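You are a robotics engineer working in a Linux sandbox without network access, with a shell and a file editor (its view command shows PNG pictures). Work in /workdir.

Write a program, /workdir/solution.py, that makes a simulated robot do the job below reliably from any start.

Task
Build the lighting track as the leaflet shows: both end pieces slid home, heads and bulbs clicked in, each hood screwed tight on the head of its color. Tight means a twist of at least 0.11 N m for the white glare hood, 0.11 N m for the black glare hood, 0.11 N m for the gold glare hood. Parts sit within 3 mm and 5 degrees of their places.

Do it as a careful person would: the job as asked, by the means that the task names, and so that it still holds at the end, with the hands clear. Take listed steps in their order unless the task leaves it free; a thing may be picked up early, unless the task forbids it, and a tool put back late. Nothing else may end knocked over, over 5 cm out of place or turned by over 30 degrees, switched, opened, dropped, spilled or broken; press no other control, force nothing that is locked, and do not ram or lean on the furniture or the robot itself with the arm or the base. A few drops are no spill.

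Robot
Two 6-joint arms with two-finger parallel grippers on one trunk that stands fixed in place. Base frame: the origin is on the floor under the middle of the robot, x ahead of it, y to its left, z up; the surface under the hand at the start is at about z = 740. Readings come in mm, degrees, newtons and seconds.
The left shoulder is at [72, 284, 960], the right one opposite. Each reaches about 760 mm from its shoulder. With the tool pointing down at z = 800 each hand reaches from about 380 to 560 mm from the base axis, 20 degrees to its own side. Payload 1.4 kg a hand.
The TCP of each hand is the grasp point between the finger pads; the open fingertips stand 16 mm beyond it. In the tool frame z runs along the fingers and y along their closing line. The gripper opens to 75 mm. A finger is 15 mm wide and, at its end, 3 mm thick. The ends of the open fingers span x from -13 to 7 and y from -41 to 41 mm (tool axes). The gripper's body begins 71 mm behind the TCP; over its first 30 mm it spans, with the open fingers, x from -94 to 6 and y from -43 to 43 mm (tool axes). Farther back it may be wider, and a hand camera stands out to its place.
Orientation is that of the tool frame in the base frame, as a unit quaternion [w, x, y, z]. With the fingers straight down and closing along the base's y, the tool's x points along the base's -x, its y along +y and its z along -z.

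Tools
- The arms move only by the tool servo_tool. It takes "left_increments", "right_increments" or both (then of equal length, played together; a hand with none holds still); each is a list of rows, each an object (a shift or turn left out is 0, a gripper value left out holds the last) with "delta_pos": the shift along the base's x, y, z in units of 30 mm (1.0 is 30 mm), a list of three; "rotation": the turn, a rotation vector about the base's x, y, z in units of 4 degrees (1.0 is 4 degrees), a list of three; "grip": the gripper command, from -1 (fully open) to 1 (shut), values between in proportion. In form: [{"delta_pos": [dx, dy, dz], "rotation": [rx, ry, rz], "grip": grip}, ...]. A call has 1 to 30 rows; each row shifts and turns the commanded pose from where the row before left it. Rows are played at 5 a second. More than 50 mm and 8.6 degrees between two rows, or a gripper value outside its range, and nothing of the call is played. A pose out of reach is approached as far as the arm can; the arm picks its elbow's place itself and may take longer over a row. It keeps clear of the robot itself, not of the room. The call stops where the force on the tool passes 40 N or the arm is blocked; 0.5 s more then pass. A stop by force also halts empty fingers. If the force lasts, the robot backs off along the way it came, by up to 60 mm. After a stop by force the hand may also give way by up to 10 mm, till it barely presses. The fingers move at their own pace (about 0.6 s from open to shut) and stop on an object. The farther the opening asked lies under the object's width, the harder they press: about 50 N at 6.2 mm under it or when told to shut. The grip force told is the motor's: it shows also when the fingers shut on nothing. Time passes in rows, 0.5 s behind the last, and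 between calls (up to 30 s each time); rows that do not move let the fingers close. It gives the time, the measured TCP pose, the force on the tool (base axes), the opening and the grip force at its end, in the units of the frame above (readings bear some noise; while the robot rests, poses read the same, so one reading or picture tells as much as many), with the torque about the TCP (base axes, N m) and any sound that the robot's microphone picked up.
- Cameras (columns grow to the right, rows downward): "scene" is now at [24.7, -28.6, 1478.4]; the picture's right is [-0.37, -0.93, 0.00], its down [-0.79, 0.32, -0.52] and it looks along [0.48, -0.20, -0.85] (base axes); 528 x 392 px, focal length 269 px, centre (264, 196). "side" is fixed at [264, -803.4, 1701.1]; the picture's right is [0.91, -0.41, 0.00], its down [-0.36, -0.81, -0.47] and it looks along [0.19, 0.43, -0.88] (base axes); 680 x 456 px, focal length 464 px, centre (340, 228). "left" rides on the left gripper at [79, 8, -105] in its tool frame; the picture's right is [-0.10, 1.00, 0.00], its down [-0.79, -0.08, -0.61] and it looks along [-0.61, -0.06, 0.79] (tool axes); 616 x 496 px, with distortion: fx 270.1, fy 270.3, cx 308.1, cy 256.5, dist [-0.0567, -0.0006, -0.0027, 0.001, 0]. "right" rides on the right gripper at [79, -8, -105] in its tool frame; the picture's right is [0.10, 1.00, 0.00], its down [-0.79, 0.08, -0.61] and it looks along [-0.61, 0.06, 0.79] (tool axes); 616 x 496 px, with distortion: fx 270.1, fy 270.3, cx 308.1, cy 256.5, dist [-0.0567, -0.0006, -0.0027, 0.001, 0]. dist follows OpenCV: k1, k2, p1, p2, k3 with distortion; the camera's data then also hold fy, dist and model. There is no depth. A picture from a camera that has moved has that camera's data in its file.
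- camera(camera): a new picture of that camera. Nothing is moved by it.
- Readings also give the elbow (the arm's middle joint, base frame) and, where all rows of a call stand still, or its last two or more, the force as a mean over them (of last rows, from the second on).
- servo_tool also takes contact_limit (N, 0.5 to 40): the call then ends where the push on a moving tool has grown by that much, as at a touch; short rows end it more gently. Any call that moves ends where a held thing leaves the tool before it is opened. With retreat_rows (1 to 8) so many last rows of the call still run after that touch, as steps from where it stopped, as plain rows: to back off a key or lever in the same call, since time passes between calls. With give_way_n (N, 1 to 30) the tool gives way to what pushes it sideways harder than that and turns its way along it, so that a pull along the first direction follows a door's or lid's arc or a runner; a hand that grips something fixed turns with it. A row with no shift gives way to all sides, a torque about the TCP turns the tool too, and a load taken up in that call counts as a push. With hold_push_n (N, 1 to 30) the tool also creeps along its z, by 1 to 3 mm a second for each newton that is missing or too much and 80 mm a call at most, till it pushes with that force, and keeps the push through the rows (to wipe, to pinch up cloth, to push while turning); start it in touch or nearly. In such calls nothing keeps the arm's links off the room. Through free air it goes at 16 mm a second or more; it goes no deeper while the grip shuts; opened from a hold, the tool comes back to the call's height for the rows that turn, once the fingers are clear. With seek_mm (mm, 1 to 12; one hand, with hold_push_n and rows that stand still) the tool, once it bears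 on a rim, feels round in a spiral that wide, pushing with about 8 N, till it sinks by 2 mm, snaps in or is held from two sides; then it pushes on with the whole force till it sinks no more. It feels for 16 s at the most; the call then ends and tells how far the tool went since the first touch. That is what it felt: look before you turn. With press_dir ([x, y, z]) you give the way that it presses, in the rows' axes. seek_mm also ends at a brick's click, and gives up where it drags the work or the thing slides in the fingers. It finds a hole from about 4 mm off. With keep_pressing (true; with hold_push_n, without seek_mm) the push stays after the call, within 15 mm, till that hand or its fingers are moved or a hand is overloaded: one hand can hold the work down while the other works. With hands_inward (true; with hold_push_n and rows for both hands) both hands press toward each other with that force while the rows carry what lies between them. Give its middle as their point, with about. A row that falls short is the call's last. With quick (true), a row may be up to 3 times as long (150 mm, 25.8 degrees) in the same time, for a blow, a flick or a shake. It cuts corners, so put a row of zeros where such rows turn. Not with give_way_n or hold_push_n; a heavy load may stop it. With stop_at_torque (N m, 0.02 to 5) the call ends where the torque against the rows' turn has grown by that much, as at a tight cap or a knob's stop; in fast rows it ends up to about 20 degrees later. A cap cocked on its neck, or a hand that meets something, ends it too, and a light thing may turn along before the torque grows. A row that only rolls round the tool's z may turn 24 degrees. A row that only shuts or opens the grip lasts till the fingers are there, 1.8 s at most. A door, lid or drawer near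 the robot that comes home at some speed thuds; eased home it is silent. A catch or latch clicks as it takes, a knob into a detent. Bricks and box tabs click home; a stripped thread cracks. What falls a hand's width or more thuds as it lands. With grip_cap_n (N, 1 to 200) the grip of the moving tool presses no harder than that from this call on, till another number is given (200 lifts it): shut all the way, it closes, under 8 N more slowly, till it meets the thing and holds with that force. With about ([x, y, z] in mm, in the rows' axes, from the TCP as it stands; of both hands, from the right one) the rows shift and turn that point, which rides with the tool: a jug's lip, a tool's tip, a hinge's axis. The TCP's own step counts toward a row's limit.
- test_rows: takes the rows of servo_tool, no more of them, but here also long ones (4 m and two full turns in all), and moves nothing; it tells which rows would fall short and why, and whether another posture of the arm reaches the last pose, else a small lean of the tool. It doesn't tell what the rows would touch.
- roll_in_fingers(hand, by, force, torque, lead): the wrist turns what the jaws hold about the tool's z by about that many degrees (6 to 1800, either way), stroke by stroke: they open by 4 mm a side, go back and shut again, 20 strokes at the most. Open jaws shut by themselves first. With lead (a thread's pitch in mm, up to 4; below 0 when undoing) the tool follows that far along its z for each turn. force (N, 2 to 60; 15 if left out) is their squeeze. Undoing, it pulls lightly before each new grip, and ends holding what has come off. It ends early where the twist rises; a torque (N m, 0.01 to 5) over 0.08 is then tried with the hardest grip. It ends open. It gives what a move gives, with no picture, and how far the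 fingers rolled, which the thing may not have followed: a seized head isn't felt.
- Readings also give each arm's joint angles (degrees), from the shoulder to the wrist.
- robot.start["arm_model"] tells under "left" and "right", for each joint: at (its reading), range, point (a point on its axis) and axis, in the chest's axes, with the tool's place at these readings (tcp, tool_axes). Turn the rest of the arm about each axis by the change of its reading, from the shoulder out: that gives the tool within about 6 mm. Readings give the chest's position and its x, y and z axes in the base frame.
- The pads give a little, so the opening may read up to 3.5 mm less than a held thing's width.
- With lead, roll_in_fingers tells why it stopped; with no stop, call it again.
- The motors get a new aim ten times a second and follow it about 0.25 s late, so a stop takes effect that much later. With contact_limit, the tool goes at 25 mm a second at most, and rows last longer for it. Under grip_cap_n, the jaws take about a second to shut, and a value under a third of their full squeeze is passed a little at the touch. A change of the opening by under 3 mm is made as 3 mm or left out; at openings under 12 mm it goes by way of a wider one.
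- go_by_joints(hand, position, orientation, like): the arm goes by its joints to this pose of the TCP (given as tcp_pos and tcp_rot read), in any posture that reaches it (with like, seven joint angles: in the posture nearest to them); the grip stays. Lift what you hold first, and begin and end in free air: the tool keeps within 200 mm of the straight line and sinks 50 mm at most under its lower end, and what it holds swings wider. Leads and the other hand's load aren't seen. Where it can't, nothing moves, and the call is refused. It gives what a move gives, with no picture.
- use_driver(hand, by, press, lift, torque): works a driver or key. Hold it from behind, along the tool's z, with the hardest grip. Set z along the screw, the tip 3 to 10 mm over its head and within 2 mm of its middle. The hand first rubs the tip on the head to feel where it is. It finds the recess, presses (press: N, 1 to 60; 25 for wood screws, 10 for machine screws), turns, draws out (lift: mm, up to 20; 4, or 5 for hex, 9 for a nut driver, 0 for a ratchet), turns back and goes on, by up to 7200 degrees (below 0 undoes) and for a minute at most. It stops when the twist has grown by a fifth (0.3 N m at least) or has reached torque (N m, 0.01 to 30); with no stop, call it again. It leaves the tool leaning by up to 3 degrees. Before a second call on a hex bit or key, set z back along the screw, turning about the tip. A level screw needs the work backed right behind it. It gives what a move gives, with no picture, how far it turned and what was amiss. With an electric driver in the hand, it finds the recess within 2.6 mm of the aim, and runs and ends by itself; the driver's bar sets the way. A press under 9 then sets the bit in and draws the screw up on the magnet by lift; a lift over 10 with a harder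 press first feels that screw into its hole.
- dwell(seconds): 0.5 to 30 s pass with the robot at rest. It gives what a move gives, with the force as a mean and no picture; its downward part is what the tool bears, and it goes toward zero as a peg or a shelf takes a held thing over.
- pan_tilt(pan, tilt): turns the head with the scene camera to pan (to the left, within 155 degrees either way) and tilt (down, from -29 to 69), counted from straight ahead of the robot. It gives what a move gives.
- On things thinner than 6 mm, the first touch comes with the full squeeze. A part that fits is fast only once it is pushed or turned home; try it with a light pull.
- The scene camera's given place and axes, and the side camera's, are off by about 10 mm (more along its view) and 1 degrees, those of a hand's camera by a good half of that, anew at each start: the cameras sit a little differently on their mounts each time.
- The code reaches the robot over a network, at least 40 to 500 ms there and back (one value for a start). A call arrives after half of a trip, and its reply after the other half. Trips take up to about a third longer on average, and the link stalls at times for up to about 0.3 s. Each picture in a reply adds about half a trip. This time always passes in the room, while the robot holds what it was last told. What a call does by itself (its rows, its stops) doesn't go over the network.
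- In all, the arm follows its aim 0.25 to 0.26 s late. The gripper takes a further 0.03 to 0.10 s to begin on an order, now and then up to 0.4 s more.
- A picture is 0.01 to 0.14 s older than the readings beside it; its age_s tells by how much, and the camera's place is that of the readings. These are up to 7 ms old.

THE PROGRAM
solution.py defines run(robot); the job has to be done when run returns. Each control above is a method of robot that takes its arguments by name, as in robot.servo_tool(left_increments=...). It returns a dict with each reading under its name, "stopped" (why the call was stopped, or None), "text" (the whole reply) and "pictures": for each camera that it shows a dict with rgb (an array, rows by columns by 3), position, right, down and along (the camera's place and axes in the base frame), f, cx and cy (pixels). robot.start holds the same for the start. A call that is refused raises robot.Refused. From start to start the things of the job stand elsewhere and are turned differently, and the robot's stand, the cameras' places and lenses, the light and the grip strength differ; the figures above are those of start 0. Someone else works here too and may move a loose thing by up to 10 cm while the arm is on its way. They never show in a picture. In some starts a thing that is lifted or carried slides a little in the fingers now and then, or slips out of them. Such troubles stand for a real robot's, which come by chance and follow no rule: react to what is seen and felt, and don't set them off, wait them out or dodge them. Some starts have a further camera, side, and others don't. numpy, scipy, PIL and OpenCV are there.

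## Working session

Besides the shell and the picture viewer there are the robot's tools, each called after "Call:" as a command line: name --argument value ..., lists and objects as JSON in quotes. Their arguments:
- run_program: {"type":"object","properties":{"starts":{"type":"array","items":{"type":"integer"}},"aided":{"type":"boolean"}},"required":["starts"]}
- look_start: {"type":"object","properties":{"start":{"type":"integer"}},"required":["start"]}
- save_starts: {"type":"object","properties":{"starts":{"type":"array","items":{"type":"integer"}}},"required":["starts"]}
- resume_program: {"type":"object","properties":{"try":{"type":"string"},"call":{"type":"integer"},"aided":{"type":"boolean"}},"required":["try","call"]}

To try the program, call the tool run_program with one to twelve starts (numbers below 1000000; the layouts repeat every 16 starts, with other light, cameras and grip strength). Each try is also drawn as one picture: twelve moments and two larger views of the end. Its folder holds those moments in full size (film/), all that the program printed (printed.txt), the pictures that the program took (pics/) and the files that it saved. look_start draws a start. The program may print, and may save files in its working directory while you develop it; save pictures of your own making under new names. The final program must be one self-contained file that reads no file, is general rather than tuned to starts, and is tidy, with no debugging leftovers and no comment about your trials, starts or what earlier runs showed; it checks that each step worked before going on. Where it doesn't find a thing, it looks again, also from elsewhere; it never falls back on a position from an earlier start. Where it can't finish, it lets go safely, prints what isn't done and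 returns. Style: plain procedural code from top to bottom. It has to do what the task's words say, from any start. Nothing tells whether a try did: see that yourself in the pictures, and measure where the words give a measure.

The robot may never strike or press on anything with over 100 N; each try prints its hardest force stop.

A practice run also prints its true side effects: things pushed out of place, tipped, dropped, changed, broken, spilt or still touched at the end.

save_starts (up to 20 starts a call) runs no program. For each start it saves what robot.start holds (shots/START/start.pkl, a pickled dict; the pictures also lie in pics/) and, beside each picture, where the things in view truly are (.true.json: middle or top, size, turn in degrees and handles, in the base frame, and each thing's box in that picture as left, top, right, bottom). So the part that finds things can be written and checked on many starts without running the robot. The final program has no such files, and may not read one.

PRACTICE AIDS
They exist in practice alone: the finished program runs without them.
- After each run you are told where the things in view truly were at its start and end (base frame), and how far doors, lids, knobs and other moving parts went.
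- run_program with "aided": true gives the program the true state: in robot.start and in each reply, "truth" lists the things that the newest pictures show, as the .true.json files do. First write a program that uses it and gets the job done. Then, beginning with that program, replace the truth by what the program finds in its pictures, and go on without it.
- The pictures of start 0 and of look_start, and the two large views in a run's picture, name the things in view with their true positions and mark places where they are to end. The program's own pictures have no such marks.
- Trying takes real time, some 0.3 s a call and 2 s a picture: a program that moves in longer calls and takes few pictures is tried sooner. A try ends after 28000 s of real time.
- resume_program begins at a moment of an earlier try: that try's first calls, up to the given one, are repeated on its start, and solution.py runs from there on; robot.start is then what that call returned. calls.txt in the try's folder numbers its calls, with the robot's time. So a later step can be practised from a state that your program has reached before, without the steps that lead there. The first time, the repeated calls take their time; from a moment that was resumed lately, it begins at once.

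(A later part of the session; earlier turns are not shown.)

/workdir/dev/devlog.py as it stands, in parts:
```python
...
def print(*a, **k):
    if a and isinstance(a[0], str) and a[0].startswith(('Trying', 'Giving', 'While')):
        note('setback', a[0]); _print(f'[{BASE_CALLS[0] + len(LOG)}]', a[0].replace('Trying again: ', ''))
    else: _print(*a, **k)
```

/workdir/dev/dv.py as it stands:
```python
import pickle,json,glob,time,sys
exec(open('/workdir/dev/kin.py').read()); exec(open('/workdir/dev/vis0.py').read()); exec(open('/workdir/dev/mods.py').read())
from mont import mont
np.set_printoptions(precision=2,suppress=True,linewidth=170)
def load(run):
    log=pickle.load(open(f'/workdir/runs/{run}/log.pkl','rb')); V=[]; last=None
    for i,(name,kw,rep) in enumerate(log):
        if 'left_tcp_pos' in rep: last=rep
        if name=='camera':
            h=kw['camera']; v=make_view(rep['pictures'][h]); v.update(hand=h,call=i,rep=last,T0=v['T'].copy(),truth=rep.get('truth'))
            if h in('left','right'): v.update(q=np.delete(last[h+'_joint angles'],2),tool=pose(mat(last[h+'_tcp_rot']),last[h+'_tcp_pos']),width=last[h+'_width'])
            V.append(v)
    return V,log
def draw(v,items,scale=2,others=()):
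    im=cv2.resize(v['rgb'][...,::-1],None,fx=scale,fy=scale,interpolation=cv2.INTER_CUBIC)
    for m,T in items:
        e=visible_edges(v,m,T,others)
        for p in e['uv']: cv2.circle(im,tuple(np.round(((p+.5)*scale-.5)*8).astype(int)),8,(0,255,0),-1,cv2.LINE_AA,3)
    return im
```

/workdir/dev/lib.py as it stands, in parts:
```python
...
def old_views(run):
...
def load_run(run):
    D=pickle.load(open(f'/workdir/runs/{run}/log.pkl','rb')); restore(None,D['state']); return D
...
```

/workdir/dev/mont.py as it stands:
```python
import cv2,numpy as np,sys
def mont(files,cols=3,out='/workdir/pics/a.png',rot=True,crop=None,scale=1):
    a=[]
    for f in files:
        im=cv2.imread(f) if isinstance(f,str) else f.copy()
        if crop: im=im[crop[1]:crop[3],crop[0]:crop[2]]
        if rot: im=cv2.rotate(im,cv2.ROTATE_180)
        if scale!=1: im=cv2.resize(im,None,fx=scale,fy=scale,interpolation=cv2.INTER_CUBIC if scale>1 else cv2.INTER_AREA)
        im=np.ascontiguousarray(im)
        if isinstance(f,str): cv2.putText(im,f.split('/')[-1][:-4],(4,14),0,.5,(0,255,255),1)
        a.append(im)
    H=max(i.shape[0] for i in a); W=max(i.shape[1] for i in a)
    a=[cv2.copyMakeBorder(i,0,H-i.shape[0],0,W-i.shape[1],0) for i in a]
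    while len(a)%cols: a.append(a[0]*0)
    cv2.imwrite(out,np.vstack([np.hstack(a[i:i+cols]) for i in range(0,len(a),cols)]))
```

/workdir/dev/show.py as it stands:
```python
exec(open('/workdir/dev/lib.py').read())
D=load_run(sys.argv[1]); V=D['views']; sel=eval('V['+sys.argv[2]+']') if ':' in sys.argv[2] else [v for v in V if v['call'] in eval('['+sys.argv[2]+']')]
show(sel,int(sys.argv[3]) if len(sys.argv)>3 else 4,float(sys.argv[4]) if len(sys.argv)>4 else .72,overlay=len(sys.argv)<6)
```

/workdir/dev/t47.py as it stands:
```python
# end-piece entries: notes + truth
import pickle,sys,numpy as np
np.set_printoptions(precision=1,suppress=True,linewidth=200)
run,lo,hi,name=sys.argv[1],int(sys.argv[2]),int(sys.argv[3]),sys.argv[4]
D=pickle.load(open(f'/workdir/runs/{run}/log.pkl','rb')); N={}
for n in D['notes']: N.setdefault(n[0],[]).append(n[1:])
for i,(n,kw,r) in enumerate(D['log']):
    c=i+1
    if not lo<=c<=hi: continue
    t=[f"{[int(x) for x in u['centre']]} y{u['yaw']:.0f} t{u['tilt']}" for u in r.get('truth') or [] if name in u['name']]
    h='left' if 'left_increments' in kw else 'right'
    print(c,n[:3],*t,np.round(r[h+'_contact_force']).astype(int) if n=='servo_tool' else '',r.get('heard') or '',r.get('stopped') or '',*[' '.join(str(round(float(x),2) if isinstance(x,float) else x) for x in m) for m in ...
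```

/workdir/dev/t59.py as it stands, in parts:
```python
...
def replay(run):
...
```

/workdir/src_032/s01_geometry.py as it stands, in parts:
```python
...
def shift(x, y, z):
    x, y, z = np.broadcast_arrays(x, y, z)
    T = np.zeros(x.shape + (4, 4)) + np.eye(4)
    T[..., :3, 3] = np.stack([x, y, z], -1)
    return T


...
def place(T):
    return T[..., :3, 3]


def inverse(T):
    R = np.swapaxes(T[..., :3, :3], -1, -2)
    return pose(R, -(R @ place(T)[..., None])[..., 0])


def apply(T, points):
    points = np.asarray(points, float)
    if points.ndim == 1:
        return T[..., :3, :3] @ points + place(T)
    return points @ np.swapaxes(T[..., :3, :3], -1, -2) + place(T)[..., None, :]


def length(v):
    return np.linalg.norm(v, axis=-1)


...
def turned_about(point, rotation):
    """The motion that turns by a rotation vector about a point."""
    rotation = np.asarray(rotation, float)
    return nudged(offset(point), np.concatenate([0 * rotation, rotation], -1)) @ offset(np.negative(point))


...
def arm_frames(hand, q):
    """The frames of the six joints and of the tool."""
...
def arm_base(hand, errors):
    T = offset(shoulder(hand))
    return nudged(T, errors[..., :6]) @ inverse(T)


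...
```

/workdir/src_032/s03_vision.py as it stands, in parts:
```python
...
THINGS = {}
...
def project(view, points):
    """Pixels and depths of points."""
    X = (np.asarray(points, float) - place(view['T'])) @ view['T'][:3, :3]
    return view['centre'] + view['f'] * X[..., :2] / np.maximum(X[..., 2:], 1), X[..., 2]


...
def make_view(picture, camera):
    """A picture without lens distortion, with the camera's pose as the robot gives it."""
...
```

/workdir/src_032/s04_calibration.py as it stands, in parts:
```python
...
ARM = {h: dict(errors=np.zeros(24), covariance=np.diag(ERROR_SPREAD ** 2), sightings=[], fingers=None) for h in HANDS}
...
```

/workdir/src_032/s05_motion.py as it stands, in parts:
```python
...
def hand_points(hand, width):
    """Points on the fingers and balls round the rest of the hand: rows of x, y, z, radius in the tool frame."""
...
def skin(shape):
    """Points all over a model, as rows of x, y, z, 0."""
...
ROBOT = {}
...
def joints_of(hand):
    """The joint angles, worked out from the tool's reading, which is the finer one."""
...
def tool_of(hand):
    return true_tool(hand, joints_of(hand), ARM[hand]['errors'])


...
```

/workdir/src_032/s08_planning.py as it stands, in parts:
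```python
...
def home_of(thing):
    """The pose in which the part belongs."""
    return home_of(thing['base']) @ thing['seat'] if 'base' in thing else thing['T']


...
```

```bash
cd /workdir; sed -n 40,80p dev/lib.py | cut -c1-200; cat > dev/t72.py <<'E'
exec(open('/workdir/dev/lib.py').read())
S=pickle.load(open('runs/032_start55/ck_survey.pkl','rb'))
for n in ('white hood','black hood','gold hood'): print(n, S['things'][n]['T'][:3,2], S['things'][n]['T'][:3,3])
D=load_run('032_start55')
for c,name in ((779,'gold'),(781,'gold'),(790,'black'),(791,'black'),(800,'gold'),(809,'black'),(1147,'gold'),(1156,'black'),(1158,'black')):
    r=D['log'][c-1][2]; ROBOT['reading']=r; h='left' if 'left_increments' in D['log'][c-1][1] else 'right'
    q=joints_of(h); T=tool_of(h); fr=arm_base(h,ARM[h]['errors'])@np.array(arm_frames(h,q))
    head=THINGS[name+' head']; H=home_of(head); pts=np.vstack([apply(H,skin(head['model'])[:,:3]),apply(H@shift(0,0,39),skin(THINGS['bulb 1']['model'])[:,:3])])
    hp=hand_points(h,75); d=length(apply(T,hp[:,:3])[:,None]-pts)-hp[:,3:]; i,j=np.unravel_index(d.argmin(),d.shape)
    print(c,h,'q',q.round(),'gap',d.min().round(1),'ball',hp[i].round(),'pt in tool',apply(inverse(T),pts[j]).round(),'F',np.round(r[h+'_contact_force']))
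    for k in (3,4):
        loc=apply(inverse(fr[k]),pts); print('    frame',k,loc[length(loc).argmin()].round(),end='')
    print()
for s in range(16):
    for f in glob.glob(f'shots/{s}/pics/*scene.true.json'):
        J=json.load(open(f)); J=J if isinstance(J,list) else J.get('things',J)
        print(s,[t.get('tilt') for t in J if 'hood' in t['name']],end=' ')
E
OMP_NUM_THREADS=1 python dev/t72.py; OMP_NUM_THREADS=1 python dev/show.py 032_start55 "608,614,616,636,644,651,657,660" 4 0.5
```

```text
    P=[];out=[]
    for t in THINGS.values():
        if t['kind'] in('track',): continue
        c=[u for u in tr if u['name']==alias(t['name'])]
        if t['T'] is None: out.append((t,None)); continue
        if not c: continue
        u=min(c,key=lambda u:length(np.array(u['centre'])-place(t['T']))); out.append((t,u))
        if t['kind']!='leaflet' and length(np.array(u['centre'])-place(t['T']))<60: P.append(np.r_[place(t['T']),u['centre']])
    P=np.array(P); f=lambda p:(apply(shift(p[0],p[1],0)@rz(p[2]),P[:,:3])-P[:,3:])[:,:2].ravel()
    p=least_squares(f,np.zeros(3),loss='soft_l1',f_scale=2).x; F=shift(p[0],p[1],0)@rz(p[2])
    for t,u in out:
        if u is None: print('   MISSING',t['name']); continue
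        T=F@t['T']; e=place(T)-u['centre']; tilt=np.degrees(np.arccos(np.clip(T[2,2],-1,1))); yaw=np.degrees(np.arctan2(T[1,0],T[0,0])); d=t.get('dbg',{})
        dy=0 if t['kind'] in ROUND else (yaw-u['yaw']+90)%180-90 if 'block' in t['kind'] else (yaw-u['yaw']+180)%360-180
        bad=abs(e[1])>15 if t['kind']=='leaflet' else (length(e)>7 or abs(tilt-u["tilt"])>6 or abs(dy)>7)
        if verbose or bad: print('  ','BAD' if bad else '   ',f"{t['name']:11s} e={e.round(1)} tilt {tilt:.0f}/{u['tilt']} dyaw {dy:.0f} sup {d.get('support',0):.2f} pur {d.get('purity',0):.2f} sc {d.
    return F
def load_found(s):
    import os
    f=f'/workdir/dev/found{s}.pkl'; V,H,D=load_survey(f'007_start{s}')
    if not os.path.exists(f):
        TABLE_COLOUR.clear()
        for v in V: sort_tones(v)
        find_leaflet(V); find_things(V); pickle.dump({n:t['T'] for n,t in THINGS.items()},open(f,'wb'))
    THINGS.clear(); add_things()
    for n,T in pickle.load(open(f,'rb')).items(): THINGS[n]['T']=T
    return V,H,D
ORDER=['power feed','end cap']+[c+' head' for c in COLOURS]+[f'bulb {i}' for i in (1,2,3)]+[c+' hood' for c in COLOURS]
exec(open('/workdir/dev/devlog.py').read()); np.set_printoptions(precision=2,suppress=True,linewidth=170)
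def load_run(run):
    D=pickle.load(open(f'/workdir/runs/{run}/log.pkl','rb')); restore(None,D['state']); return D
def at_view(v):
    fat(v)
    for n,(T,f) in v['poses'].items(): THINGS[n].update(T=T,fitted=f)
    for h in HANDS: ARM[h].update(load=None,hold=None)
    if v['load']: ARM[v['camera']].update(load=THINGS[v['load']],hold=v['hold']); THINGS[v['load']]['T']=v['tool']@v['hold']
    sort_tones(v)
def show(V,cols=4,scale=.75,gain=1.4,overlay=True):
    ims=[]
    for v in V:
        at_view(v); im=draw(v,[t for t in known_things() if t['kind']!='leaflet'] if overlay else [],scale,gain); im=cv2.rotate(im,cv2.ROTATE_180); cv2.putText(im,f"{v['call']} {v['camera']}",(5,18),0
white hood [-0. -0.  1.] [624.07 -73.99 763.  ]
black hood [-0.06  0.09 -0.99] [ 611.   -280.64  760.19]
gold hood [ 0. -0.  1.] [ 522.7  -203.89  763.  ]
779 left q [25. 45. 96. 65. 90. 28.] gap 12.3 ball [-85. -56. -76.  11.] pt in tool [-107.  -60.  -82.] F [-2.  1. 18.]
    frame 3 [  59.   -5. -115.]    frame 4 [ 53. -13. -45.]
781 left q [24. 45. 97. 58. 91. 27.] gap -1.1 ball [-85. -56. -76.  11.] pt in tool [-93. -56. -82.] F [-5.  2. 22.]
    frame 3 [  49.   -8. -114.]    frame 4 [ 42. -17. -43.]
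790 left q [ 13.  37. 114.  42.  72.   7.] gap 14.3 ball [-85.  18. -76.  11.] pt in tool [-109.   18.  -84.] F [-2.  8. 15.]
    frame 3 [  42.   -1. -114.]    frame 4 [ 40.  12. -40.]
791 left q [ 14.  38. 114.  39.  72.   7.] gap 10.4 ball [-85.  18. -76.  11.] pt in tool [-103.   20.  -88.] F [-3.  7. 26.]
    frame 3 [  38.    1. -111.]    frame 4 [ 35.  14. -35.]
800 left q [25. 44. 98. 60. 91. 28.] gap 5.1 ball [-85. -56. -76.  11.] pt in tool [-101.  -56.  -79.] F [-2. -1. 10.]
    frame 3 [  55.   -3. -117.]    frame 4 [ 49. -12. -46.]
809 left q [ 13.  38. 113.  42.  72.   6.] gap 11.4 ball [-85.  18. -76.  11.] pt in tool [-106.   19.  -82.] F [-5.  8. 22.]
    frame 3 [  40.   -2. -116.]    frame 4 [ 38.  12. -41.]
1147 left q [24. 45. 97. 65. 90. 29.] gap 13.4 ball [-85. -56. -76.  11.] pt in tool [-104.  -60.  -91.] F [-1. -0. 17.]
    frame 3 [  62.  -11. -114.]    frame 4 [ 56. -18. -44.]
1156 left q [ 10.  38. 108.  52.  71.   4.] gap 8.3 ball [-85.   0. -76.  11.] pt in tool [-101.    5.  -85.] F [-0.  8. 13.]
    frame 3 [  42.   -3. -125.]    frame 4 [ 37.   7. -54.]
1158 left q [ 11.  38. 109.  43.  71.   5.] gap -7.8 ball [-85.   0. -76.  11.] pt in tool [-85.  -1. -79.] F [0. 2. 8.]
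    frame 3 [  27.   -1. -128.]    frame 4 [ 23.   9. -55.]
0 [0, 0, 0] 1 [0, 0, 0] 2 [0, 0, 0] 3 [0, 0, 0] 4 [0, 0, 0] 5 [0, 0, 0] 6 [0, 0, 0] 7 [0, 0, 0] 8 [0, 0, 0] 9 [0, 0, 0] 10 [0, 0, 0] 11 [0, 0, 0] 12 [0, 0, 0] 13 [0, 0, 0] 14 [0, 0, 0] 15 [0, 0, 0] 
```

View /workdir/pics/a.png

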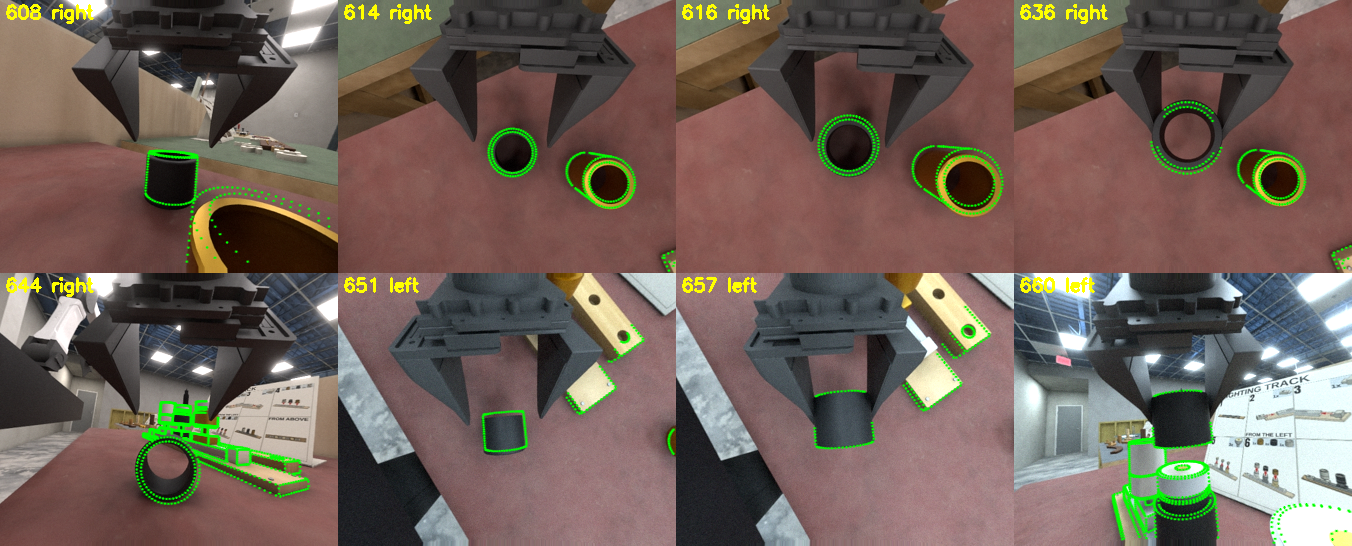

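```bash
cd /workdir; cat > dev/t73.py <<'E'
exec(open('/workdir/dev/lib.py').read())
D=load_run('032_start55')
ims=[]
for c,name in ((779,'gold'),(781,'gold'),(790,'black'),(791,'black'),(800,'gold'),(809,'black'),(1147,'gold'),(1156,'black')):
    r=D['log'][c-1][2]; ROBOT['reading']=r; h='left'
    q=joints_of(h); T=tool_of(h); head=THINGS[name+' head']; H=home_of(head)
    tr=[t for t in r['truth'] if t['name']==name+' track head'][0]
    pivot=place(H)-[0,0,36]; H2=turned_about(pivot,[0,tr['tilt'],0])@H
    pts=np.vstack([apply(H2,skin(head['model'])[:,:3]),apply(H2@shift(0,0,39),skin(THINGS['bulb 1']['model'])[:,:3])])
    X=apply(inverse(T),pts); rad=np.hypot(X[:,0]+44,X[:,1])
    print(c,tr['tilt'],end=': ')
    for z in range(-70,-170,-12):
        s=abs(X[:,2]-z)<6
        if s.any(): i=np.argmin(np.where(s,rad,1e9)); print(f'z{z} r{rad[i]:.0f}({X[i,0]:.0f},{X[i,1]:.0f})',end=' ')
    print()
E
OMP_NUM_THREADS=1 python dev/t73.py; cat dev/gb.py | head -30; ls runs/005_start3/pics | tail -30 | grep png
```

```text
779 3: z-70 r101(-133,-48) z-82 r86(-112,-52) z-94 r82(-107,-53) z-106 r73(-102,-45) z-118 r71(-100,-43) z-130 r65(-97,-37) z-142 r67(-99,-38) z-154 r90(-111,-60) 
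781 8: z-70 r86(-119,-43) z-82 r75(-102,-48) z-94 r73(-98,-49) z-106 r70(-95,-47) z-118 r66(-95,-42) z-130 r65(-93,-44) z-142 r62(-95,-35) z-154 r85(-115,-47) 
790 7: z-70 r90(-134,7) z-82 r73(-116,9) z-94 r69(-111,18) z-106 r67(-109,15) z-118 r65(-108,9) z-130 r64(-108,8) z-142 r62(-106,5) z-154 r70(-111,21) 
791 9: z-70 r85(-128,9) z-82 r78(-122,8) z-94 r68(-109,19) z-106 r66(-109,7) z-118 r62(-105,12) z-130 r64(-107,8) z-142 r61(-105,7) z-154 r64(-106,16) 
800 9: z-70 r97(-126,-52) z-82 r81(-110,-48) z-94 r79(-106,-49) z-106 r73(-104,-42) z-118 r74(-105,-43) z-130 r70(-100,-42) z-142 r69(-99,-42) z-154 r96(-120,-58) 
809 14: z-70 r90(-134,8) z-82 r78(-121,12) z-94 r74(-116,18) z-106 r72(-114,16) z-118 r71(-114,10) z-130 r73(-117,7) z-142 r72(-115,6) z-154 r74(-116,15) 
1147 6: z-70 r104(-134,-51) z-82 r91(-113,-59) z-94 r88(-108,-60) z-106 r84(-105,-58) z-118 r79(-103,-52) z-130 r74(-103,-45) z-142 r72(-100,-45) z-154 r89(-113,-56) 
1156 14: z-70 r76(-120,-3) z-82 r72(-115,5) z-94 r70(-114,3) z-106 r69(-113,6) z-118 r70(-114,-4) z-130 r69(-112,-7) z-142 r73(-117,9) 
exec(open('/workdir/dev/dv.py').read())
V,log=load('005_start3')
M=model([box(-94,6,-43,43,-101,-71,step=5),box(-74,-14,-30,30,-196,-101,step=5),box(60,102,-14,30,-128,-100,step=5)])
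ims=[]
for i in (55,56,57,58):
    v=V[i]; T=pose(mat(v['rep']['right_tcp_rot']),v['rep']['right_tcp_pos'])
    v['rgb']=np.clip(v['rgb']*1.7,0,255).astype(np.uint8)
    ims.append(draw(v,[(M,T)],1.4))
mont(ims,2)
import glob
print(glob.glob('/workdir/runs/005_start3/film/*'))
166_right.png
170_right.png
173_right.png
176_right.png
180_right.png
183_right.png
187_right.png
191_right.png
194_right.png
197_right.png
200_right.png
207_left.png
210_left.png
215_left.png
218_left.png
```

```bash
cd /workdir; cat > dev/t74.py <<'E'
exec(open('/workdir/dev/lib.py').read())
V,log=old_views('005_start3')
ims=[]
for v in V[55:59]:
    ROBOT['reading']=v['rep']; h='right'; q=joints_of(h); fr=arm_frames(h,q)
    im=cv2.resize(np.clip(v['rgb'][...,::-1]*1.6,0,255).astype(np.uint8),None,fx=1.2,fy=1.2)
    def ball(p,r,c):
        u,d=project(v,p)
        if d>20: cv2.circle(im,tuple((u*1.2).astype(int)),max(1,int(r*v['f']/d*1.2)),c,1,cv2.LINE_AA)
    for b in hand_points(h,v['rep']['right_width']): ball(apply(fr[6],b[:3]),b[3],(0,255,0))
    for b in [[0,0,0,45],[0,0,-60,40]]: ball(apply(fr[3],b[:3]),b[3],(0,200,255))
    for x in (-60,-30,0,30,60): ball(apply(fr[3],[x,0,-74]),2,(0,0,255) if x>0 else (255,0,0))
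    print(q.round())
    ims.append(im)
mont(ims,2)
E
OMP_NUM_THREADS=1 python dev/t74.py
```

```text
[25. 36. 80. 65. 89. 24.]
[25. 36. 80. 65. 89. 24.]
[ 19.  24.  99.  58.  90. 108.]
[ 30.  31.  88.  62.  89. -58.]
```

View /workdir/pics/a.png

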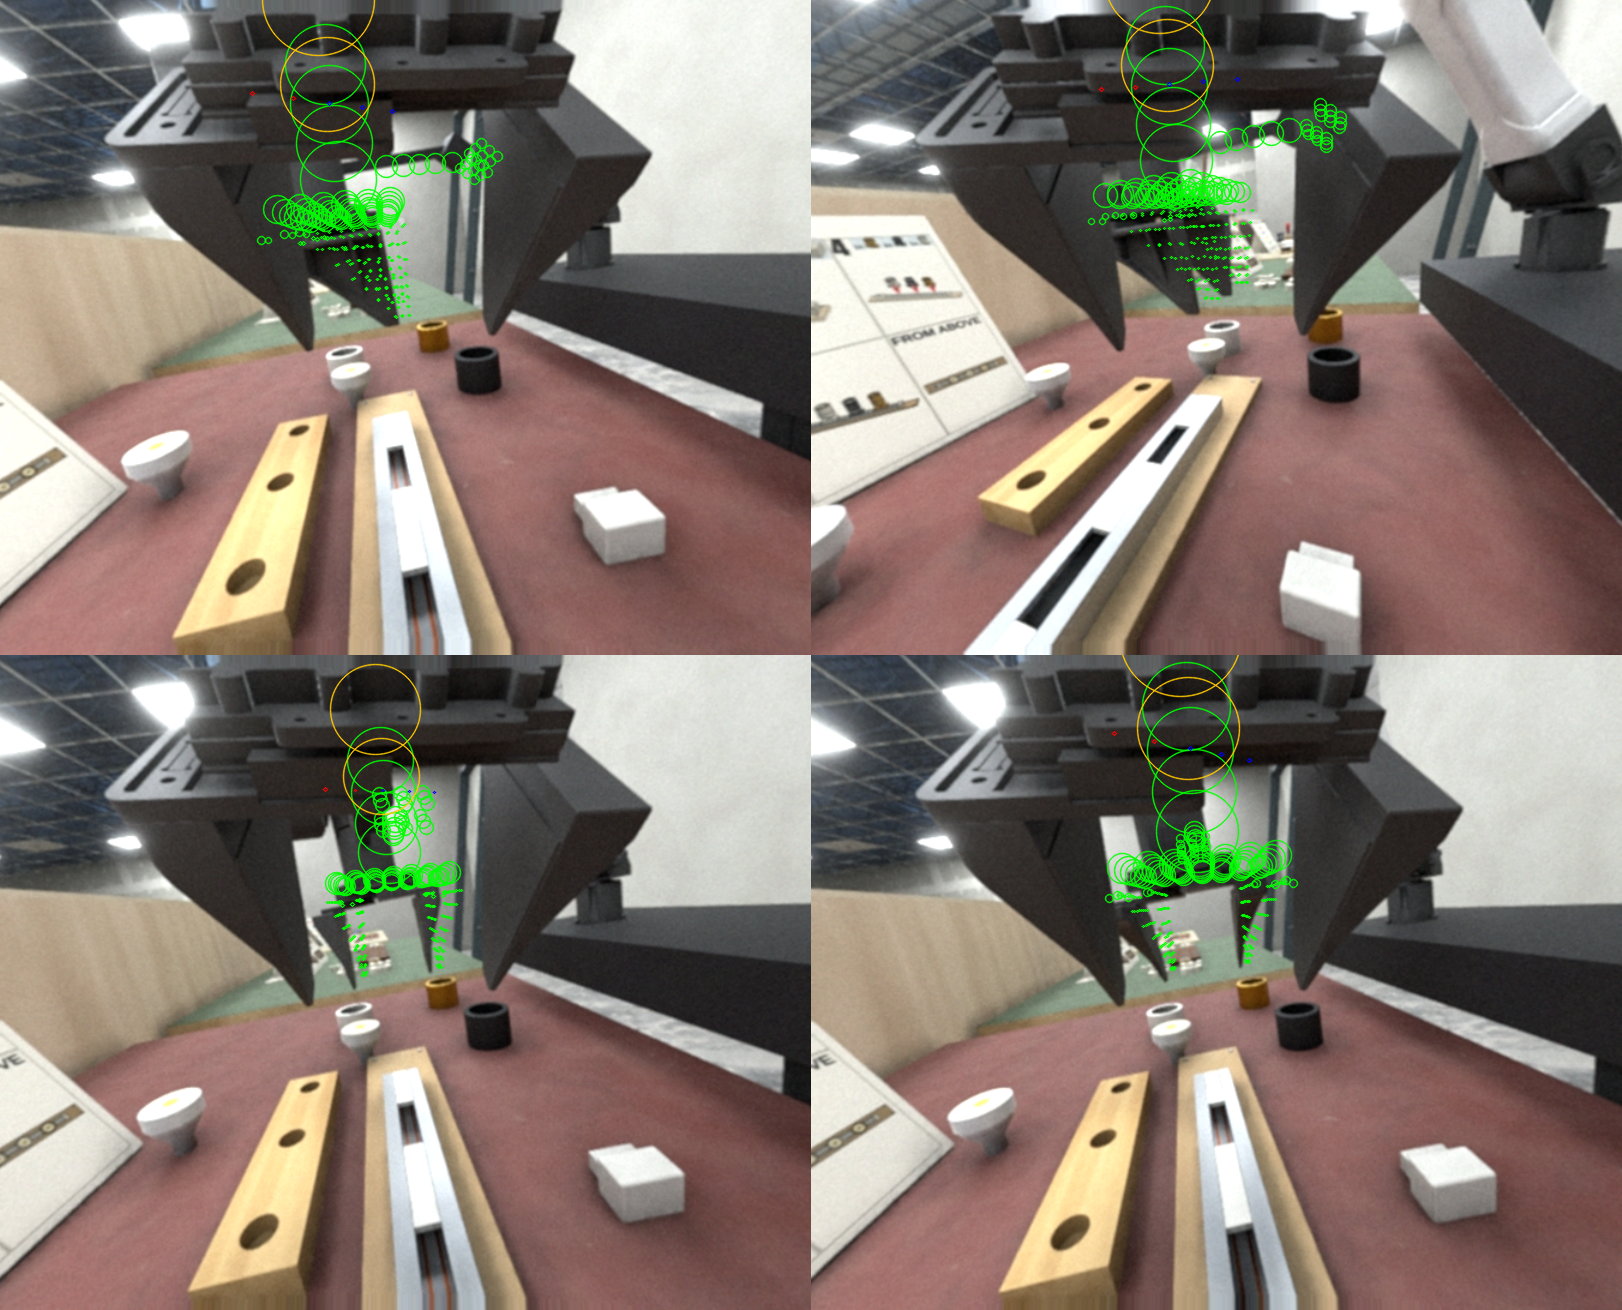

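```bash
cd /workdir; cat > dev/t74.py <<'E'
exec(open('/workdir/dev/lib.py').read())
ims=[]
for s,cam,h in ((0,'side','right'),(0,'side','left'),(0,'scene','left'),(7,'scene','left'),(3,'side','right'),(5,'side','left')):
    st=pickle.load(open(f'shots/{s}/start.pkl','rb'))
    if cam not in st['pictures']: continue
    v=make_view(st['pictures'][cam],cam); ROBOT['reading']=st; q=joints_of(h); fr=arm_frames(h,q)
    u,d=project(v,place(fr[4])); half=150*v['f']/d; k=500/(2*half)
    im=cv2.warpAffine(np.clip(255*(v['rgb'][...,::-1]/255)**0.5,0,255).astype(np.uint8),np.float32([[k,0,250-k*u[0]],[0,k,250-k*u[1]]]),(500,500),flags=cv2.INTER_CUBIC)
    def ball(p,r,c):
        w,d=project(v,p); cv2.circle(im,tuple(((w-u)*k+250).astype(int)),max(2,int(r*v['f']/d*k)),c,1,cv2.LINE_AA)
    for b in hand_points(h,75):
        if b[3]>30 or b[2]==16: ball(apply(fr[6],b[:3]),b[3],(0,255,0))
    for b in [[0,0,0,45],[0,0,-60,40]]: ball(apply(fr[3],b[:3]),b[3],(0,200,255))
    for x in (-60,-30,0,30,60): ball(apply(fr[3],[x,0,-74]),1,(0,0,255) if x>0 else (255,0,0))
    ims.append(im)
mont(ims,3)
E
OMP_NUM_THREADS=1 python dev/t74.py
```

```text
(no output)
```

View /workdir/pics/a.png

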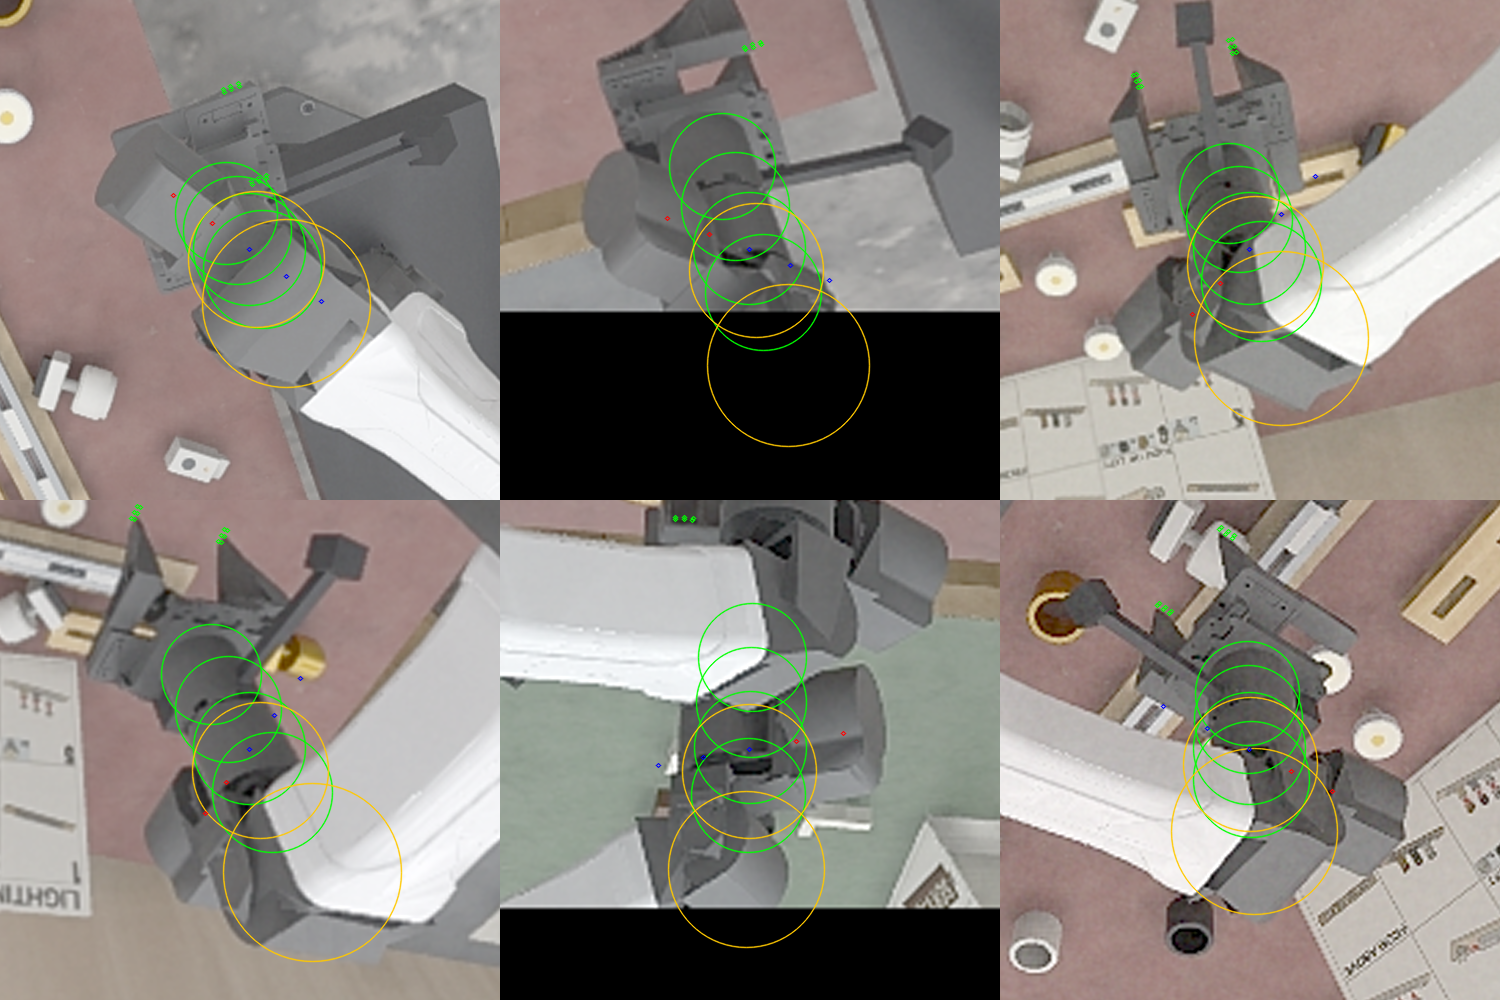

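```bash
cd /workdir; export OMP_NUM_THREADS=1; python dev/t47.py 032_start48 268 300 "black track head" | cut -c1-140; echo; python dev/t47.py 032_start48 812 880 "gold glare" | grep -v hang | cut -c1-150
```

```text
268 ser [460, -281, 822] y90 t1 [ 0 -1 -6]  
269 ser [458, -282, 819] y90 t0 [-1 -1  2]   hang [-0.5 -0.1 -0.3 -0.2  0.   0.3]
270 ser [458, -282, 817] y90 t0 [-1 -1  6]  
271 ser [459, -281, 816] y90 t0 [-4 -2 17]   tap [0.7 0.6 9.7]
272 ser [463, -280, 812] y90 t3 [2 0 6]   tap2 [5.8 0.3 4.8]
273 ser [463, -280, 811] y90 t3 [0 0 5]   press 3 [ 5.6  0.1  4.2 -0.1 -1.4  0.1] 
274 ser [463, -280, 811] y90 t3 [-1  2  3]   press 6 [ 5.6 -0.4  4.4 -0.1 -1.6 -0. ] 
275 ser [463, -280, 811] y90 t3 [2 2 3]   press 9 [ 4.4 -0.1  3.7 -0.1 -1.1 -0. ] 
276 ser [463, -280, 811] y90 t3 [0 0 8]   press 12 [ 5.8 -0.2  3.8  0.  -0.8  0.1] 
277 ser [464, -280, 811] y90 t4 [ 2  0 10]   press 15 [ 7.3  0.8  4.5 -0.1 -0.5  0.1] 
278 ser [464, -280, 811] y90 t4 [-5  0 -4]  
279 ser [464, -280, 811] y90 t4 [ 0  0 -9]  
280 ser [464, -280, 811] y90 t4 [ 2 -1  2]  
281 ser [464, -280, 811] y90 t4 [1 2 0]  
282 ser [464, -280, 811] y90 t4 [ 0 -2 -4]  
283 cam [464, -280, 811] y90 t4    seat 0.48 277.0 [ 3.6 -0.5  4.1 -0.5  0.8 -0.9] setback Trying again: the black head is not fast in its p
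284 ser [464, -280, 811] y90 t4 [ 1  0 -2]  
285 ser [464, -280, 811] y90 t4 [-6  0 -1]  
286 cam [464, -280, 811] y90 t4    inspect black head 0.58 0.8 [-0.   0.2 -0.2  0.9  2.4  1.1]
287 ser [464, -280, 811] y90 t4 [-4  1  1]  
288 cam [464, -280, 811] y90 t4    inspect black head 0.63 0.81 [0.3 0.1 0.5 0.1 0.3 0.5]
289 ser [464, -280, 811] y90 t4 [-1 -1  2]   reach [ 0.1  0.3 -1.1 -0.   0.1  0.1]
290 ser [465, -281, 811] y90 t5 [ 0 -1  5]  
291 ser [453, -288, 861] y90 t6 [ 0  0 -4]  
292 cam [453, -288, 861] y90 t6    hold 0.72
293 ser [457, -282, 844] y89 t1 [ 6  1 -2]  
294 cam [457, -282, 844] y89 t1    hold 0.69
295 ser [460, -281, 830] y89 t1 [ 0 -1  1]  
296 ser [459, -281, 828] y89 t1 [0 0 1]  
297 cam [459, -281, 828] y89 t1    hold 0.71 ck blackhead_lined 690.9
298 ser [458, -281, 826] y89 t1 [-1  0  1]  
299 ser [458, -281, 818] y89 t1 [0 0 0]   hang [-1.5  0.5 -0.7 -0.1  0.1  0.1]
300 ser [460, -281, 822] y89 t1 [ 0  0 -4]  

812 cam [463, -391, 899] y112 t1    hold 0.94
813 ser [464, -390, 904] y113 t1 [-9  0 -2]  
815 ser [463, -390, 901] y113 t0 [ 3 -1  0]  
817 ser [463, -389, 899] y113 t0 [-3  0 -3]  
819 ser [461, -389, 893] y113 t0 [-3  0  0]  
820 ser [462, -389, 892] y113 t0 [ 4  0 14]   tap [ 0.3  1.3 24.2]
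821 ser [463, -390, 899] y113 t1 [-2  0 -3]  
822 cam [463, -390, 899] y113 t1    hold 0.89
823 ser [462, -389, 899] y112 t1 [ 7 -2  1]  
825 ser [462, -389, 899] y113 t1 [ 3 -1 -2]  
827 ser [462, -389, 898] y113 t1 [ 2  1 -4]  
829 ser [463, -389, 900] y113 t0 [-2  1 -3]  
831 ser [460, -388, 892] y113 t1 [ 6 -1  4]  
832 ser [460, -389, 892] y113 t1 [-3  1  8]   tap [-1.9  1.6 24.6]
833 ser [462, -389, 899] y113 t1 [ 1 -1 -3]  
834 cam [462, -389, 899] y113 t1    hold 0.87
835 ser [463, -389, 900] y113 t0 [ 1  1 -1]  
837 ser [465, -389, 901] y113 t0 [-7  2 -2]  
839 ser [465, -390, 900] y112 t0 [-6  0 -3]  
841 ser [462, -390, 893] y112 t1 [0 0 1]  
842 ser [462, -390, 892] y113 t1 [-2  0 11]   tap [-1.  -0.3 23.1]
843 ser [462, -391, 891] y113 t3 [ 4  0 13]   press 3 [-0.3 -0.5 23.2 -0.4 -0.5 -0.1] 
844 ser [462, -391, 891] y113 t3 [-6  1 11]   press 6 [ 0.4 -1.  23.  -0.6 -0.4 -0.2]  setback Trying again: the gold hood does not come down to its t
845 ser [462, -391, 891] y113 t3 [3 0 4]  
846 ser [461, -391, 944] y113 t4 [-8  1 -3]  
847 cam [461, -391, 944] y113 t4   
848 ser [263, -431, 818] y39 t0 [ 4 -2 -2]  
849 cam [263, -431, 818] y39 t0   
850 ser [260, -431, 768] y39 t1 [-2  2  2]  
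851 ser [260, -432, 763] y39 t1 [1 0 5]  
852 ser [260, -432, 763] y39 t0 [0 0 2]  
853 ser [260, -432, 763] y39 t0 [ 1  0 -3]  
854 cam [260, -432, 763] y39 t0    inspect gold hood 0.84 0.7 [-0.1  0.4 -0.3  0.   0.  -0. ] leg gold hood right 0.03 False 75.0 5.0
855 ser [260, -432, 763] y39 t0 [ 0  0 -2]  
856 ser [260, -432, 763] y39 t0 [ 4 -2 -1]  
857 cam [260, -432, 763] y39 t0    inspect gold hood 0.84 0.78 [ 1.2  0.4 -0.4  0.   0.   0. ]
858 ser [260, -432, 763] y39 t0 [-2  1  1]  
859 cam [260, -432, 763] y39 t0    inspect gold hood 0.87 0.81 [-1.1 -0.5  0.1 -0.   0.4  0. ]
860 ser [260, -432, 763] y39 t0 [-1 -1  2]   reach [ 0.2  0.3 -0.9 -0.1 -0.2  0.1]
861 ser [260, -432, 763] y39 t0 [-1  0  1]  
862 ser [260, -433, 818] y39 t0 [ 2 -1 -3]  
863 cam [260, -433, 818] y39 t0    hold 0.95
864 ser [459, -390, 918] y9 t1 [ 6 -1  2]  
865 cam [459, -390, 918] y9 t1    hold 0.9
866 ser [460, -390, 900] y8 t1 [0 0 0]  
867 ser [462, -390, 902] y8 t0 [-6  1 -2]  
868 ser [461, -390, 902] y9 t1 [-4  0 -2]  
869 ser [461, -390, 901] y9 t1 [-6  1 -2]  
870 ser [460, -389, 900] y9 t1 [ 3 -1 -1]  
871 cam [460, -389, 900] y9 t1    hold 0.83
872 ser [463, -390, 901] y9 t0 [ 5 -2 -1]  
873 ser [462, -389, 898] y9 t1 [ 9 -2  0]  
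874 ser [461, -389, 900] y8 t0 [ 1 -1 -2]  
875 cam [461, -389, 900] y8 t0    hold 0.84 ck goldhood_lined 1849.8
876 ser [463, -389, 901] y8 t0 [-8  1 -2]  
878 ser [463, -389, 901] y8 t1 [-8  2 -3]  
880 ser [463, -389, 900] y8 t1 [-7  2 -2]  
```

```bash
cd /workdir; export OMP_NUM_THREADS=1; python dev/t47.py 032_start48 884 1017 "gold glare" | grep -v hang | grep -E "tap|press|twist|seat|leg|setback|hold|snap|pop" | cut -c1-130 | awk 'NR<16 || NR>38'; echo; python dev/t47.py 032_start54 108 135 "end cap" | grep -v hang | cut -c1-150
```

```text
885 cam [465, -389, 901] y8 t0    hold 0.86
891 ser [460, -388, 891] y7 t3 [ 0  0 11]   tap [-1.7  0.6 24.1]
893 cam [463, -389, 898] y7 t4    hold 0.82
905 ser [462, -387, 889] y4 t7 [0 0 4]   tap [-1.6  1.7 22.1]
906 ser [463, -388, 881] y4 t7 [ 1 -1  0]   press 3 [-1.1  1.1 14.6  0.3  0.3 -0.3] 
907 ser [459, -387, 876] y4 t7 [ 8 -2  5]   press 3 [-4.1  2.3  9.8  0.1  0.5 -0. ] 
908 ser [459, -388, 876] y4 t7 [-6  1  5]   press 3 [-4.5  1.6  8.9 -0.   0.7 -0.2] 
909 ser [461, -389, 874] y3 t2 [-6  2  6]   press 6 [-1.9 -0.2  7.4 -0.1  0.5 -0.4] 
910 ser [461, -390, 869] y-37 t0 [ 5 -2  9]   twist 40.0 0.04 [-1.3 -0.2  0.1 -0.5 -0.   0.2]
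911 ser [461, -389, 869] y-73 t0 [ 4 -1  8]   twist 75.0 0.08 [-1.1 -0.4 -0.2 -0.6  0.2 -0.2]
917 ser [461, -389, 869] y-113 t0 [ 3 -1  6]   twist 115.0 0.1 [ 0.9 -0.2 -1.8 -0.4  0.1  0.8]
918 ser [462, -389, 869] y-153 t0 [-10   2   0]   twist 155.0 0.06 [ 1.8 -0.5 -1.2 -0.6  0.5  1.1]
919 ser [462, -389, 869] y167 t0 [ 6 -3  4]   twist 195.0 0.09 [ 1.3 -2.4 -1.5 -0.5  0.6  1.1]
920 ser [462, -389, 869] y137 t1 [ 4 -2  0]   twist 225.0 0.06 [ 0.5 -2.1 -1.5 -0.5  0.9  0.9]
929 ser [462, -390, 869] y98 t0 [5 0 7]   twist 265.0 0.08 [-0.4 -1.5 -1.7 -0.   0.2  0.6]
977 ser [462, -390, 865] y39 t0 [-9  2  0]   twist 1047.0 0.06 [ 1.1 -1.6 -1.9 -0.8  0.4  0.7]
978 ser [462, -390, 865] y31 t1 [ 5 -1  4]   twist 1055.0 0.09 [ 1.7 -2.  -1.6 -0.8  0.6  0.7]
979 ser [462, -390, 865] y23 t1 [-4  1  0]   twist 1063.0 0.11 [ 1.5 -2.1 -1.6 -0.9  0.6  1. ]
980 ser [462, -390, 865] y16 t1 [ 7 -2  4]   twist 1071.0 0.14 [ 1.6 -2.8 -1.5 -0.9  0.7  1.5]
981 ser [462, -390, 865] y8 t1 [ 7 -2  4]   twist 1079.0 0.22 [ 1.5 -3.  -1.6 -0.8  1.   1.6]
982 ser [462, -390, 865] y6 t1 [ 6 -1  4]   twist 1081.5 0.27 [ 1.4 -3.  -1.6 -0.8  0.9  1.9]
983 ser [462, -390, 865] y3 t1 [ 7 -3  5]   twist 1084.0 0.25 [ 1.4 -2.7 -1.7 -0.8  0.9  1.8]
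984 ser [462, -390, 865] y0 t1 [ 7 -2  3]   twist 1086.5 0.28 [ 1.3 -2.7 -1.6 -0.9  0.9  1.7]
985 ser [462, -390, 865] y0 t0 [-8  3 -1]   twist 1089.0 0.57 [ 1.  -2.9 -1.8 -0.8  0.8  3.4]
990 cam [463, -390, 865] y0 t1    seat 0.34 154.0 [ 0.2  0.3  2.7 -0.4  1.4  0. ] setback Trying again: the gold hood is not fast 
992 cam [463, -390, 865] y0 t1    seat 0.64 156.0 [ 1.7 -0.8 -0.5  1.   1.1 -0. ] leg gold hood right 0.09 False 75.0 8.52
1001 cam [463, -390, 865] y0 t1    hold 0.83
1002 ser [462, -390, 865] y0 t1 [ 6 -1  5]   press 3 [ 2.2 -1.5 -1.2 -0.8  0.4 -0.3] 
1003 ser [461, -390, 865] y0 t0 [ 4 -2 11]   press 6 [ 1.5 -1.8 -1.5 -0.5 -0.2 -0.2] 
1004 ser [461, -390, 865] y0 t0 [ 5  0 14]   press 9 [ 0.1 -1.7 -2.3 -0.5 -0.3 -0.1] 
1005 ser [461, -390, 865] y0 t0 [-3  2 16]   press 12 [ 1.9 -2.2 -1.7 -0.4 -0.3 -0.1] 
1006 ser [461, -390, 865] y0 t0 [-3  2 19]   press 15 [ 2.7 -1.9 -1.5 -0.5 -0.3 -0.1] 
1007 ser [461, -390, 865] y0 t0 [ 2  0 24]   press 18 [-0.4 -1.2 -3.8 -0.4 -0.  -0.1] 
1008 ser [461, -390, 865] y0 t0 [ 2  1 23]   press 18 [-0.8 -1.1 -4.  -0.4  0.  -0.1] 
1009 ser [461, -390, 865] y0 t0 [ 1  1 27]   press 21 [-1.1 -1.2 -4.3 -0.3  0.1 -0.1] 
1010 ser [461, -390, 865] y0 t0 [-2  0  0]   twist 1097.0 1.24 [-0.1 -1.6 -4.9 -0.5  0.6  6.7]
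1015 cam [462, -390, 865] y0 t0    seat 0.78 157.0 [ 0.3  0.8 -0.6  0.1 -0.  -0. ] ck goldhood_done 2123.5

109 ser [461, -243, 765] y-89 t2 [3 3 8]   land (0, 2) [  1.5 -18.6   1.3  -2.3  -0.2   0.1]
110 ser [462, -241, 765] y-90 t3 [-1 -2 10]   slide 2 [  1.6 -15.    0.7  -2.9  -0.3  -0.1]
111 ser [462, -238, 765] y-90 t3 [-1 -4  9]   slide 3 [  1.9 -12.5   1.2  -3.2  -0.4   0.2]
112 ser [462, -237, 765] y-90 t2 [ 4 -2 10]   slide 4 [  1.  -13.3   0.8  -3.3  -0.6   0.1]
113 ser [461, -232, 765] y-90 t1 [ 3 -4 12]   slide 5 [ 1.3 -8.2  1.  -1.2 -0.3 -0.6]
114 ser [461, -227, 765] y-90 t1 [ 2 -4 11]   slide 7 [ 1.4 -3.7  1.  -0.  -0.4 -0.6]
115 ser [462, -223, 765] y-90 t1 [ 4 -9 13]   slide 10 [ 1.3 -0.   1.  -0.6 -0.3  0.2]
116 ser [462, -223, 765] y-90 t1 [  0 -14  11]   slide 14 [ 1.6 -1.4  1.4 -1.1 -0.5  0.3]
117 ser [462, -223, 765] y-90 t1 [ -7 -18   9]   slide 18 [ 3.1 -3.   2.4 -2.1 -0.6  0.5]
118 ser [462, -223, 765] y-90 t1 [  5 -17  10]   slide 22 [ 2.  -5.   2.7 -2.7 -0.8  0.6]
119 ser [462, -223, 765] y-90 t1 [ -4 -11  10]   slide 10 [ 1.2 -0.2  1.1 -0.3 -0.4  0.1]
120 ser [462, -223, 765] y-90 t1 [-3 -2 12]   slide 3 [ 0.7  1.8  0.2  0.6 -0.2 -0.1]
121 ser [462, -223, 765] y-90 t1 [-4 -3 12]   slide 3 [-0.3  1.8  0.1  0.6 -0.1 -0.1]
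122 ser [462, -223, 765] y-90 t0 [-1 -2  9]  
123 ser [462, -223, 765] y-90 t0 [-1 -2 -2]  
124 cam [462, -223, 765] y-90 t0    seat 1.0 36.0 [ 0.8 -1.9 -1.4 -2.4 -0.2  0.2] setback Trying again: the end cap is not fast in its place. leg end 
125 ser [462, -223, 765] y-90 t0 [ 0  0 -1]  
126 ser [462, -223, 765] y-90 t0 [6 1 0]  
127 cam [462, -223, 765] y-90 t0    inspect end cap 0.99 0.86 [ 0.3  0.7 -0.3 -1.7 -0.2  0. ]
128 ser [462, -223, 765] y-90 t0 [-1 -1  3]  
129 cam [462, -223, 765] y-90 t0    inspect end cap 0.94 0.82 [-0.6  1.6 -0.2 -0.1 -0.4  0.3]
130 ser [462, -223, 765] y-90 t0 [-1 -1  3]  
131 ser [462, -223, 765] y-90 t0 [-4  0  2]  
132 ser [462, -223, 765] y-90 t0 [ 1 -1 -1]  
133 ser [462, -223, 765] y-90 t0 [-2 -1  0]   reach [-0.3 -0.4  0.  -0.1  0.1  0.1]
134 ser [462, -223, 765] y-90 t0 [-2 -1  0]  
135 cam [462, -223, 765] y-90 t0    hold 0.95
```

```bash
cd /workdir; export OMP_NUM_THREADS=1; ls runs/032_start53/pics | head -24 | tr '\n' ' '; head -12 runs/032_start53/calls.txt
```

```text
000_left.json 000_left.png 000_right.json 000_right.png 000_scene.json 000_scene.png 000_side.json 000_side.png 001_left.json 001_left.png 002_right.json 002_right.png 007_scene.json 007_scene.png 010_left.json 010_left.png 012_left.json 012_left.png 015_left.json 015_left.png 018_left.json 018_left.png 020_left.json 020_left.png 1 0.1 s camera
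2 0.3 s camera
3 4.4 s servo_tool
4 8.3 s servo_tool
5 9.6 s pan_tilt
6 9.7 s camera
7 14.9 s servo_tool
8 15.0 s camera
9 19.4 s servo_tool
10 19.6 s camera
11 26.9 s servo_tool
12 27.0 s camera
```

```bash
cd /workdir; export OMP_NUM_THREADS=1; python - <<'E'
s=open('dev/replay.py').read()
s=s.replace("""f=f'/workdir/runs/{run_}/pics/{Robot.n:03d}_{kw["camera"]}'""","""f=FILES[kw['camera']].pop(0)[:-4]""").replace("def rss():","FILES={c:sorted(glob.glob(f'/workdir/runs/{run_}/pics/*_{c}.png'))[1:] for c in ('left','right','scene')}\ndef rss():")
open('dev/replay.py','w').write(s)
E
python -u dev/replay.py 032_start53 100
```

```text
base 36 54
1 rss 59 peak 58 wedge<make_model<add_things<begin cpu 0
7 rss 85 peak 98 project<<genexpr><find_leaflet<begin cpu 1
9 rss 112 peak 202 project<fit_fingers<calibrate<survey cpu 2
11 rss 130 peak 222 project<fit_fingers<calibrate<survey cpu 3
20 rss 138 peak 230 project<fit_fingers<calibrate<survey cpu 6
24 rss 170 peak 262 project<fit_fingers<calibrate<survey cpu 8
29 rss 187 peak 279 project<fit_fingers<calibrate<survey cpu 10
37 rss 399 peak 399 room<stance_costs<grasp_costs<hardship cpu 29
end 37 dwell servo_tool 399 0 room<stance_costs<grasp_costs<hardship
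```

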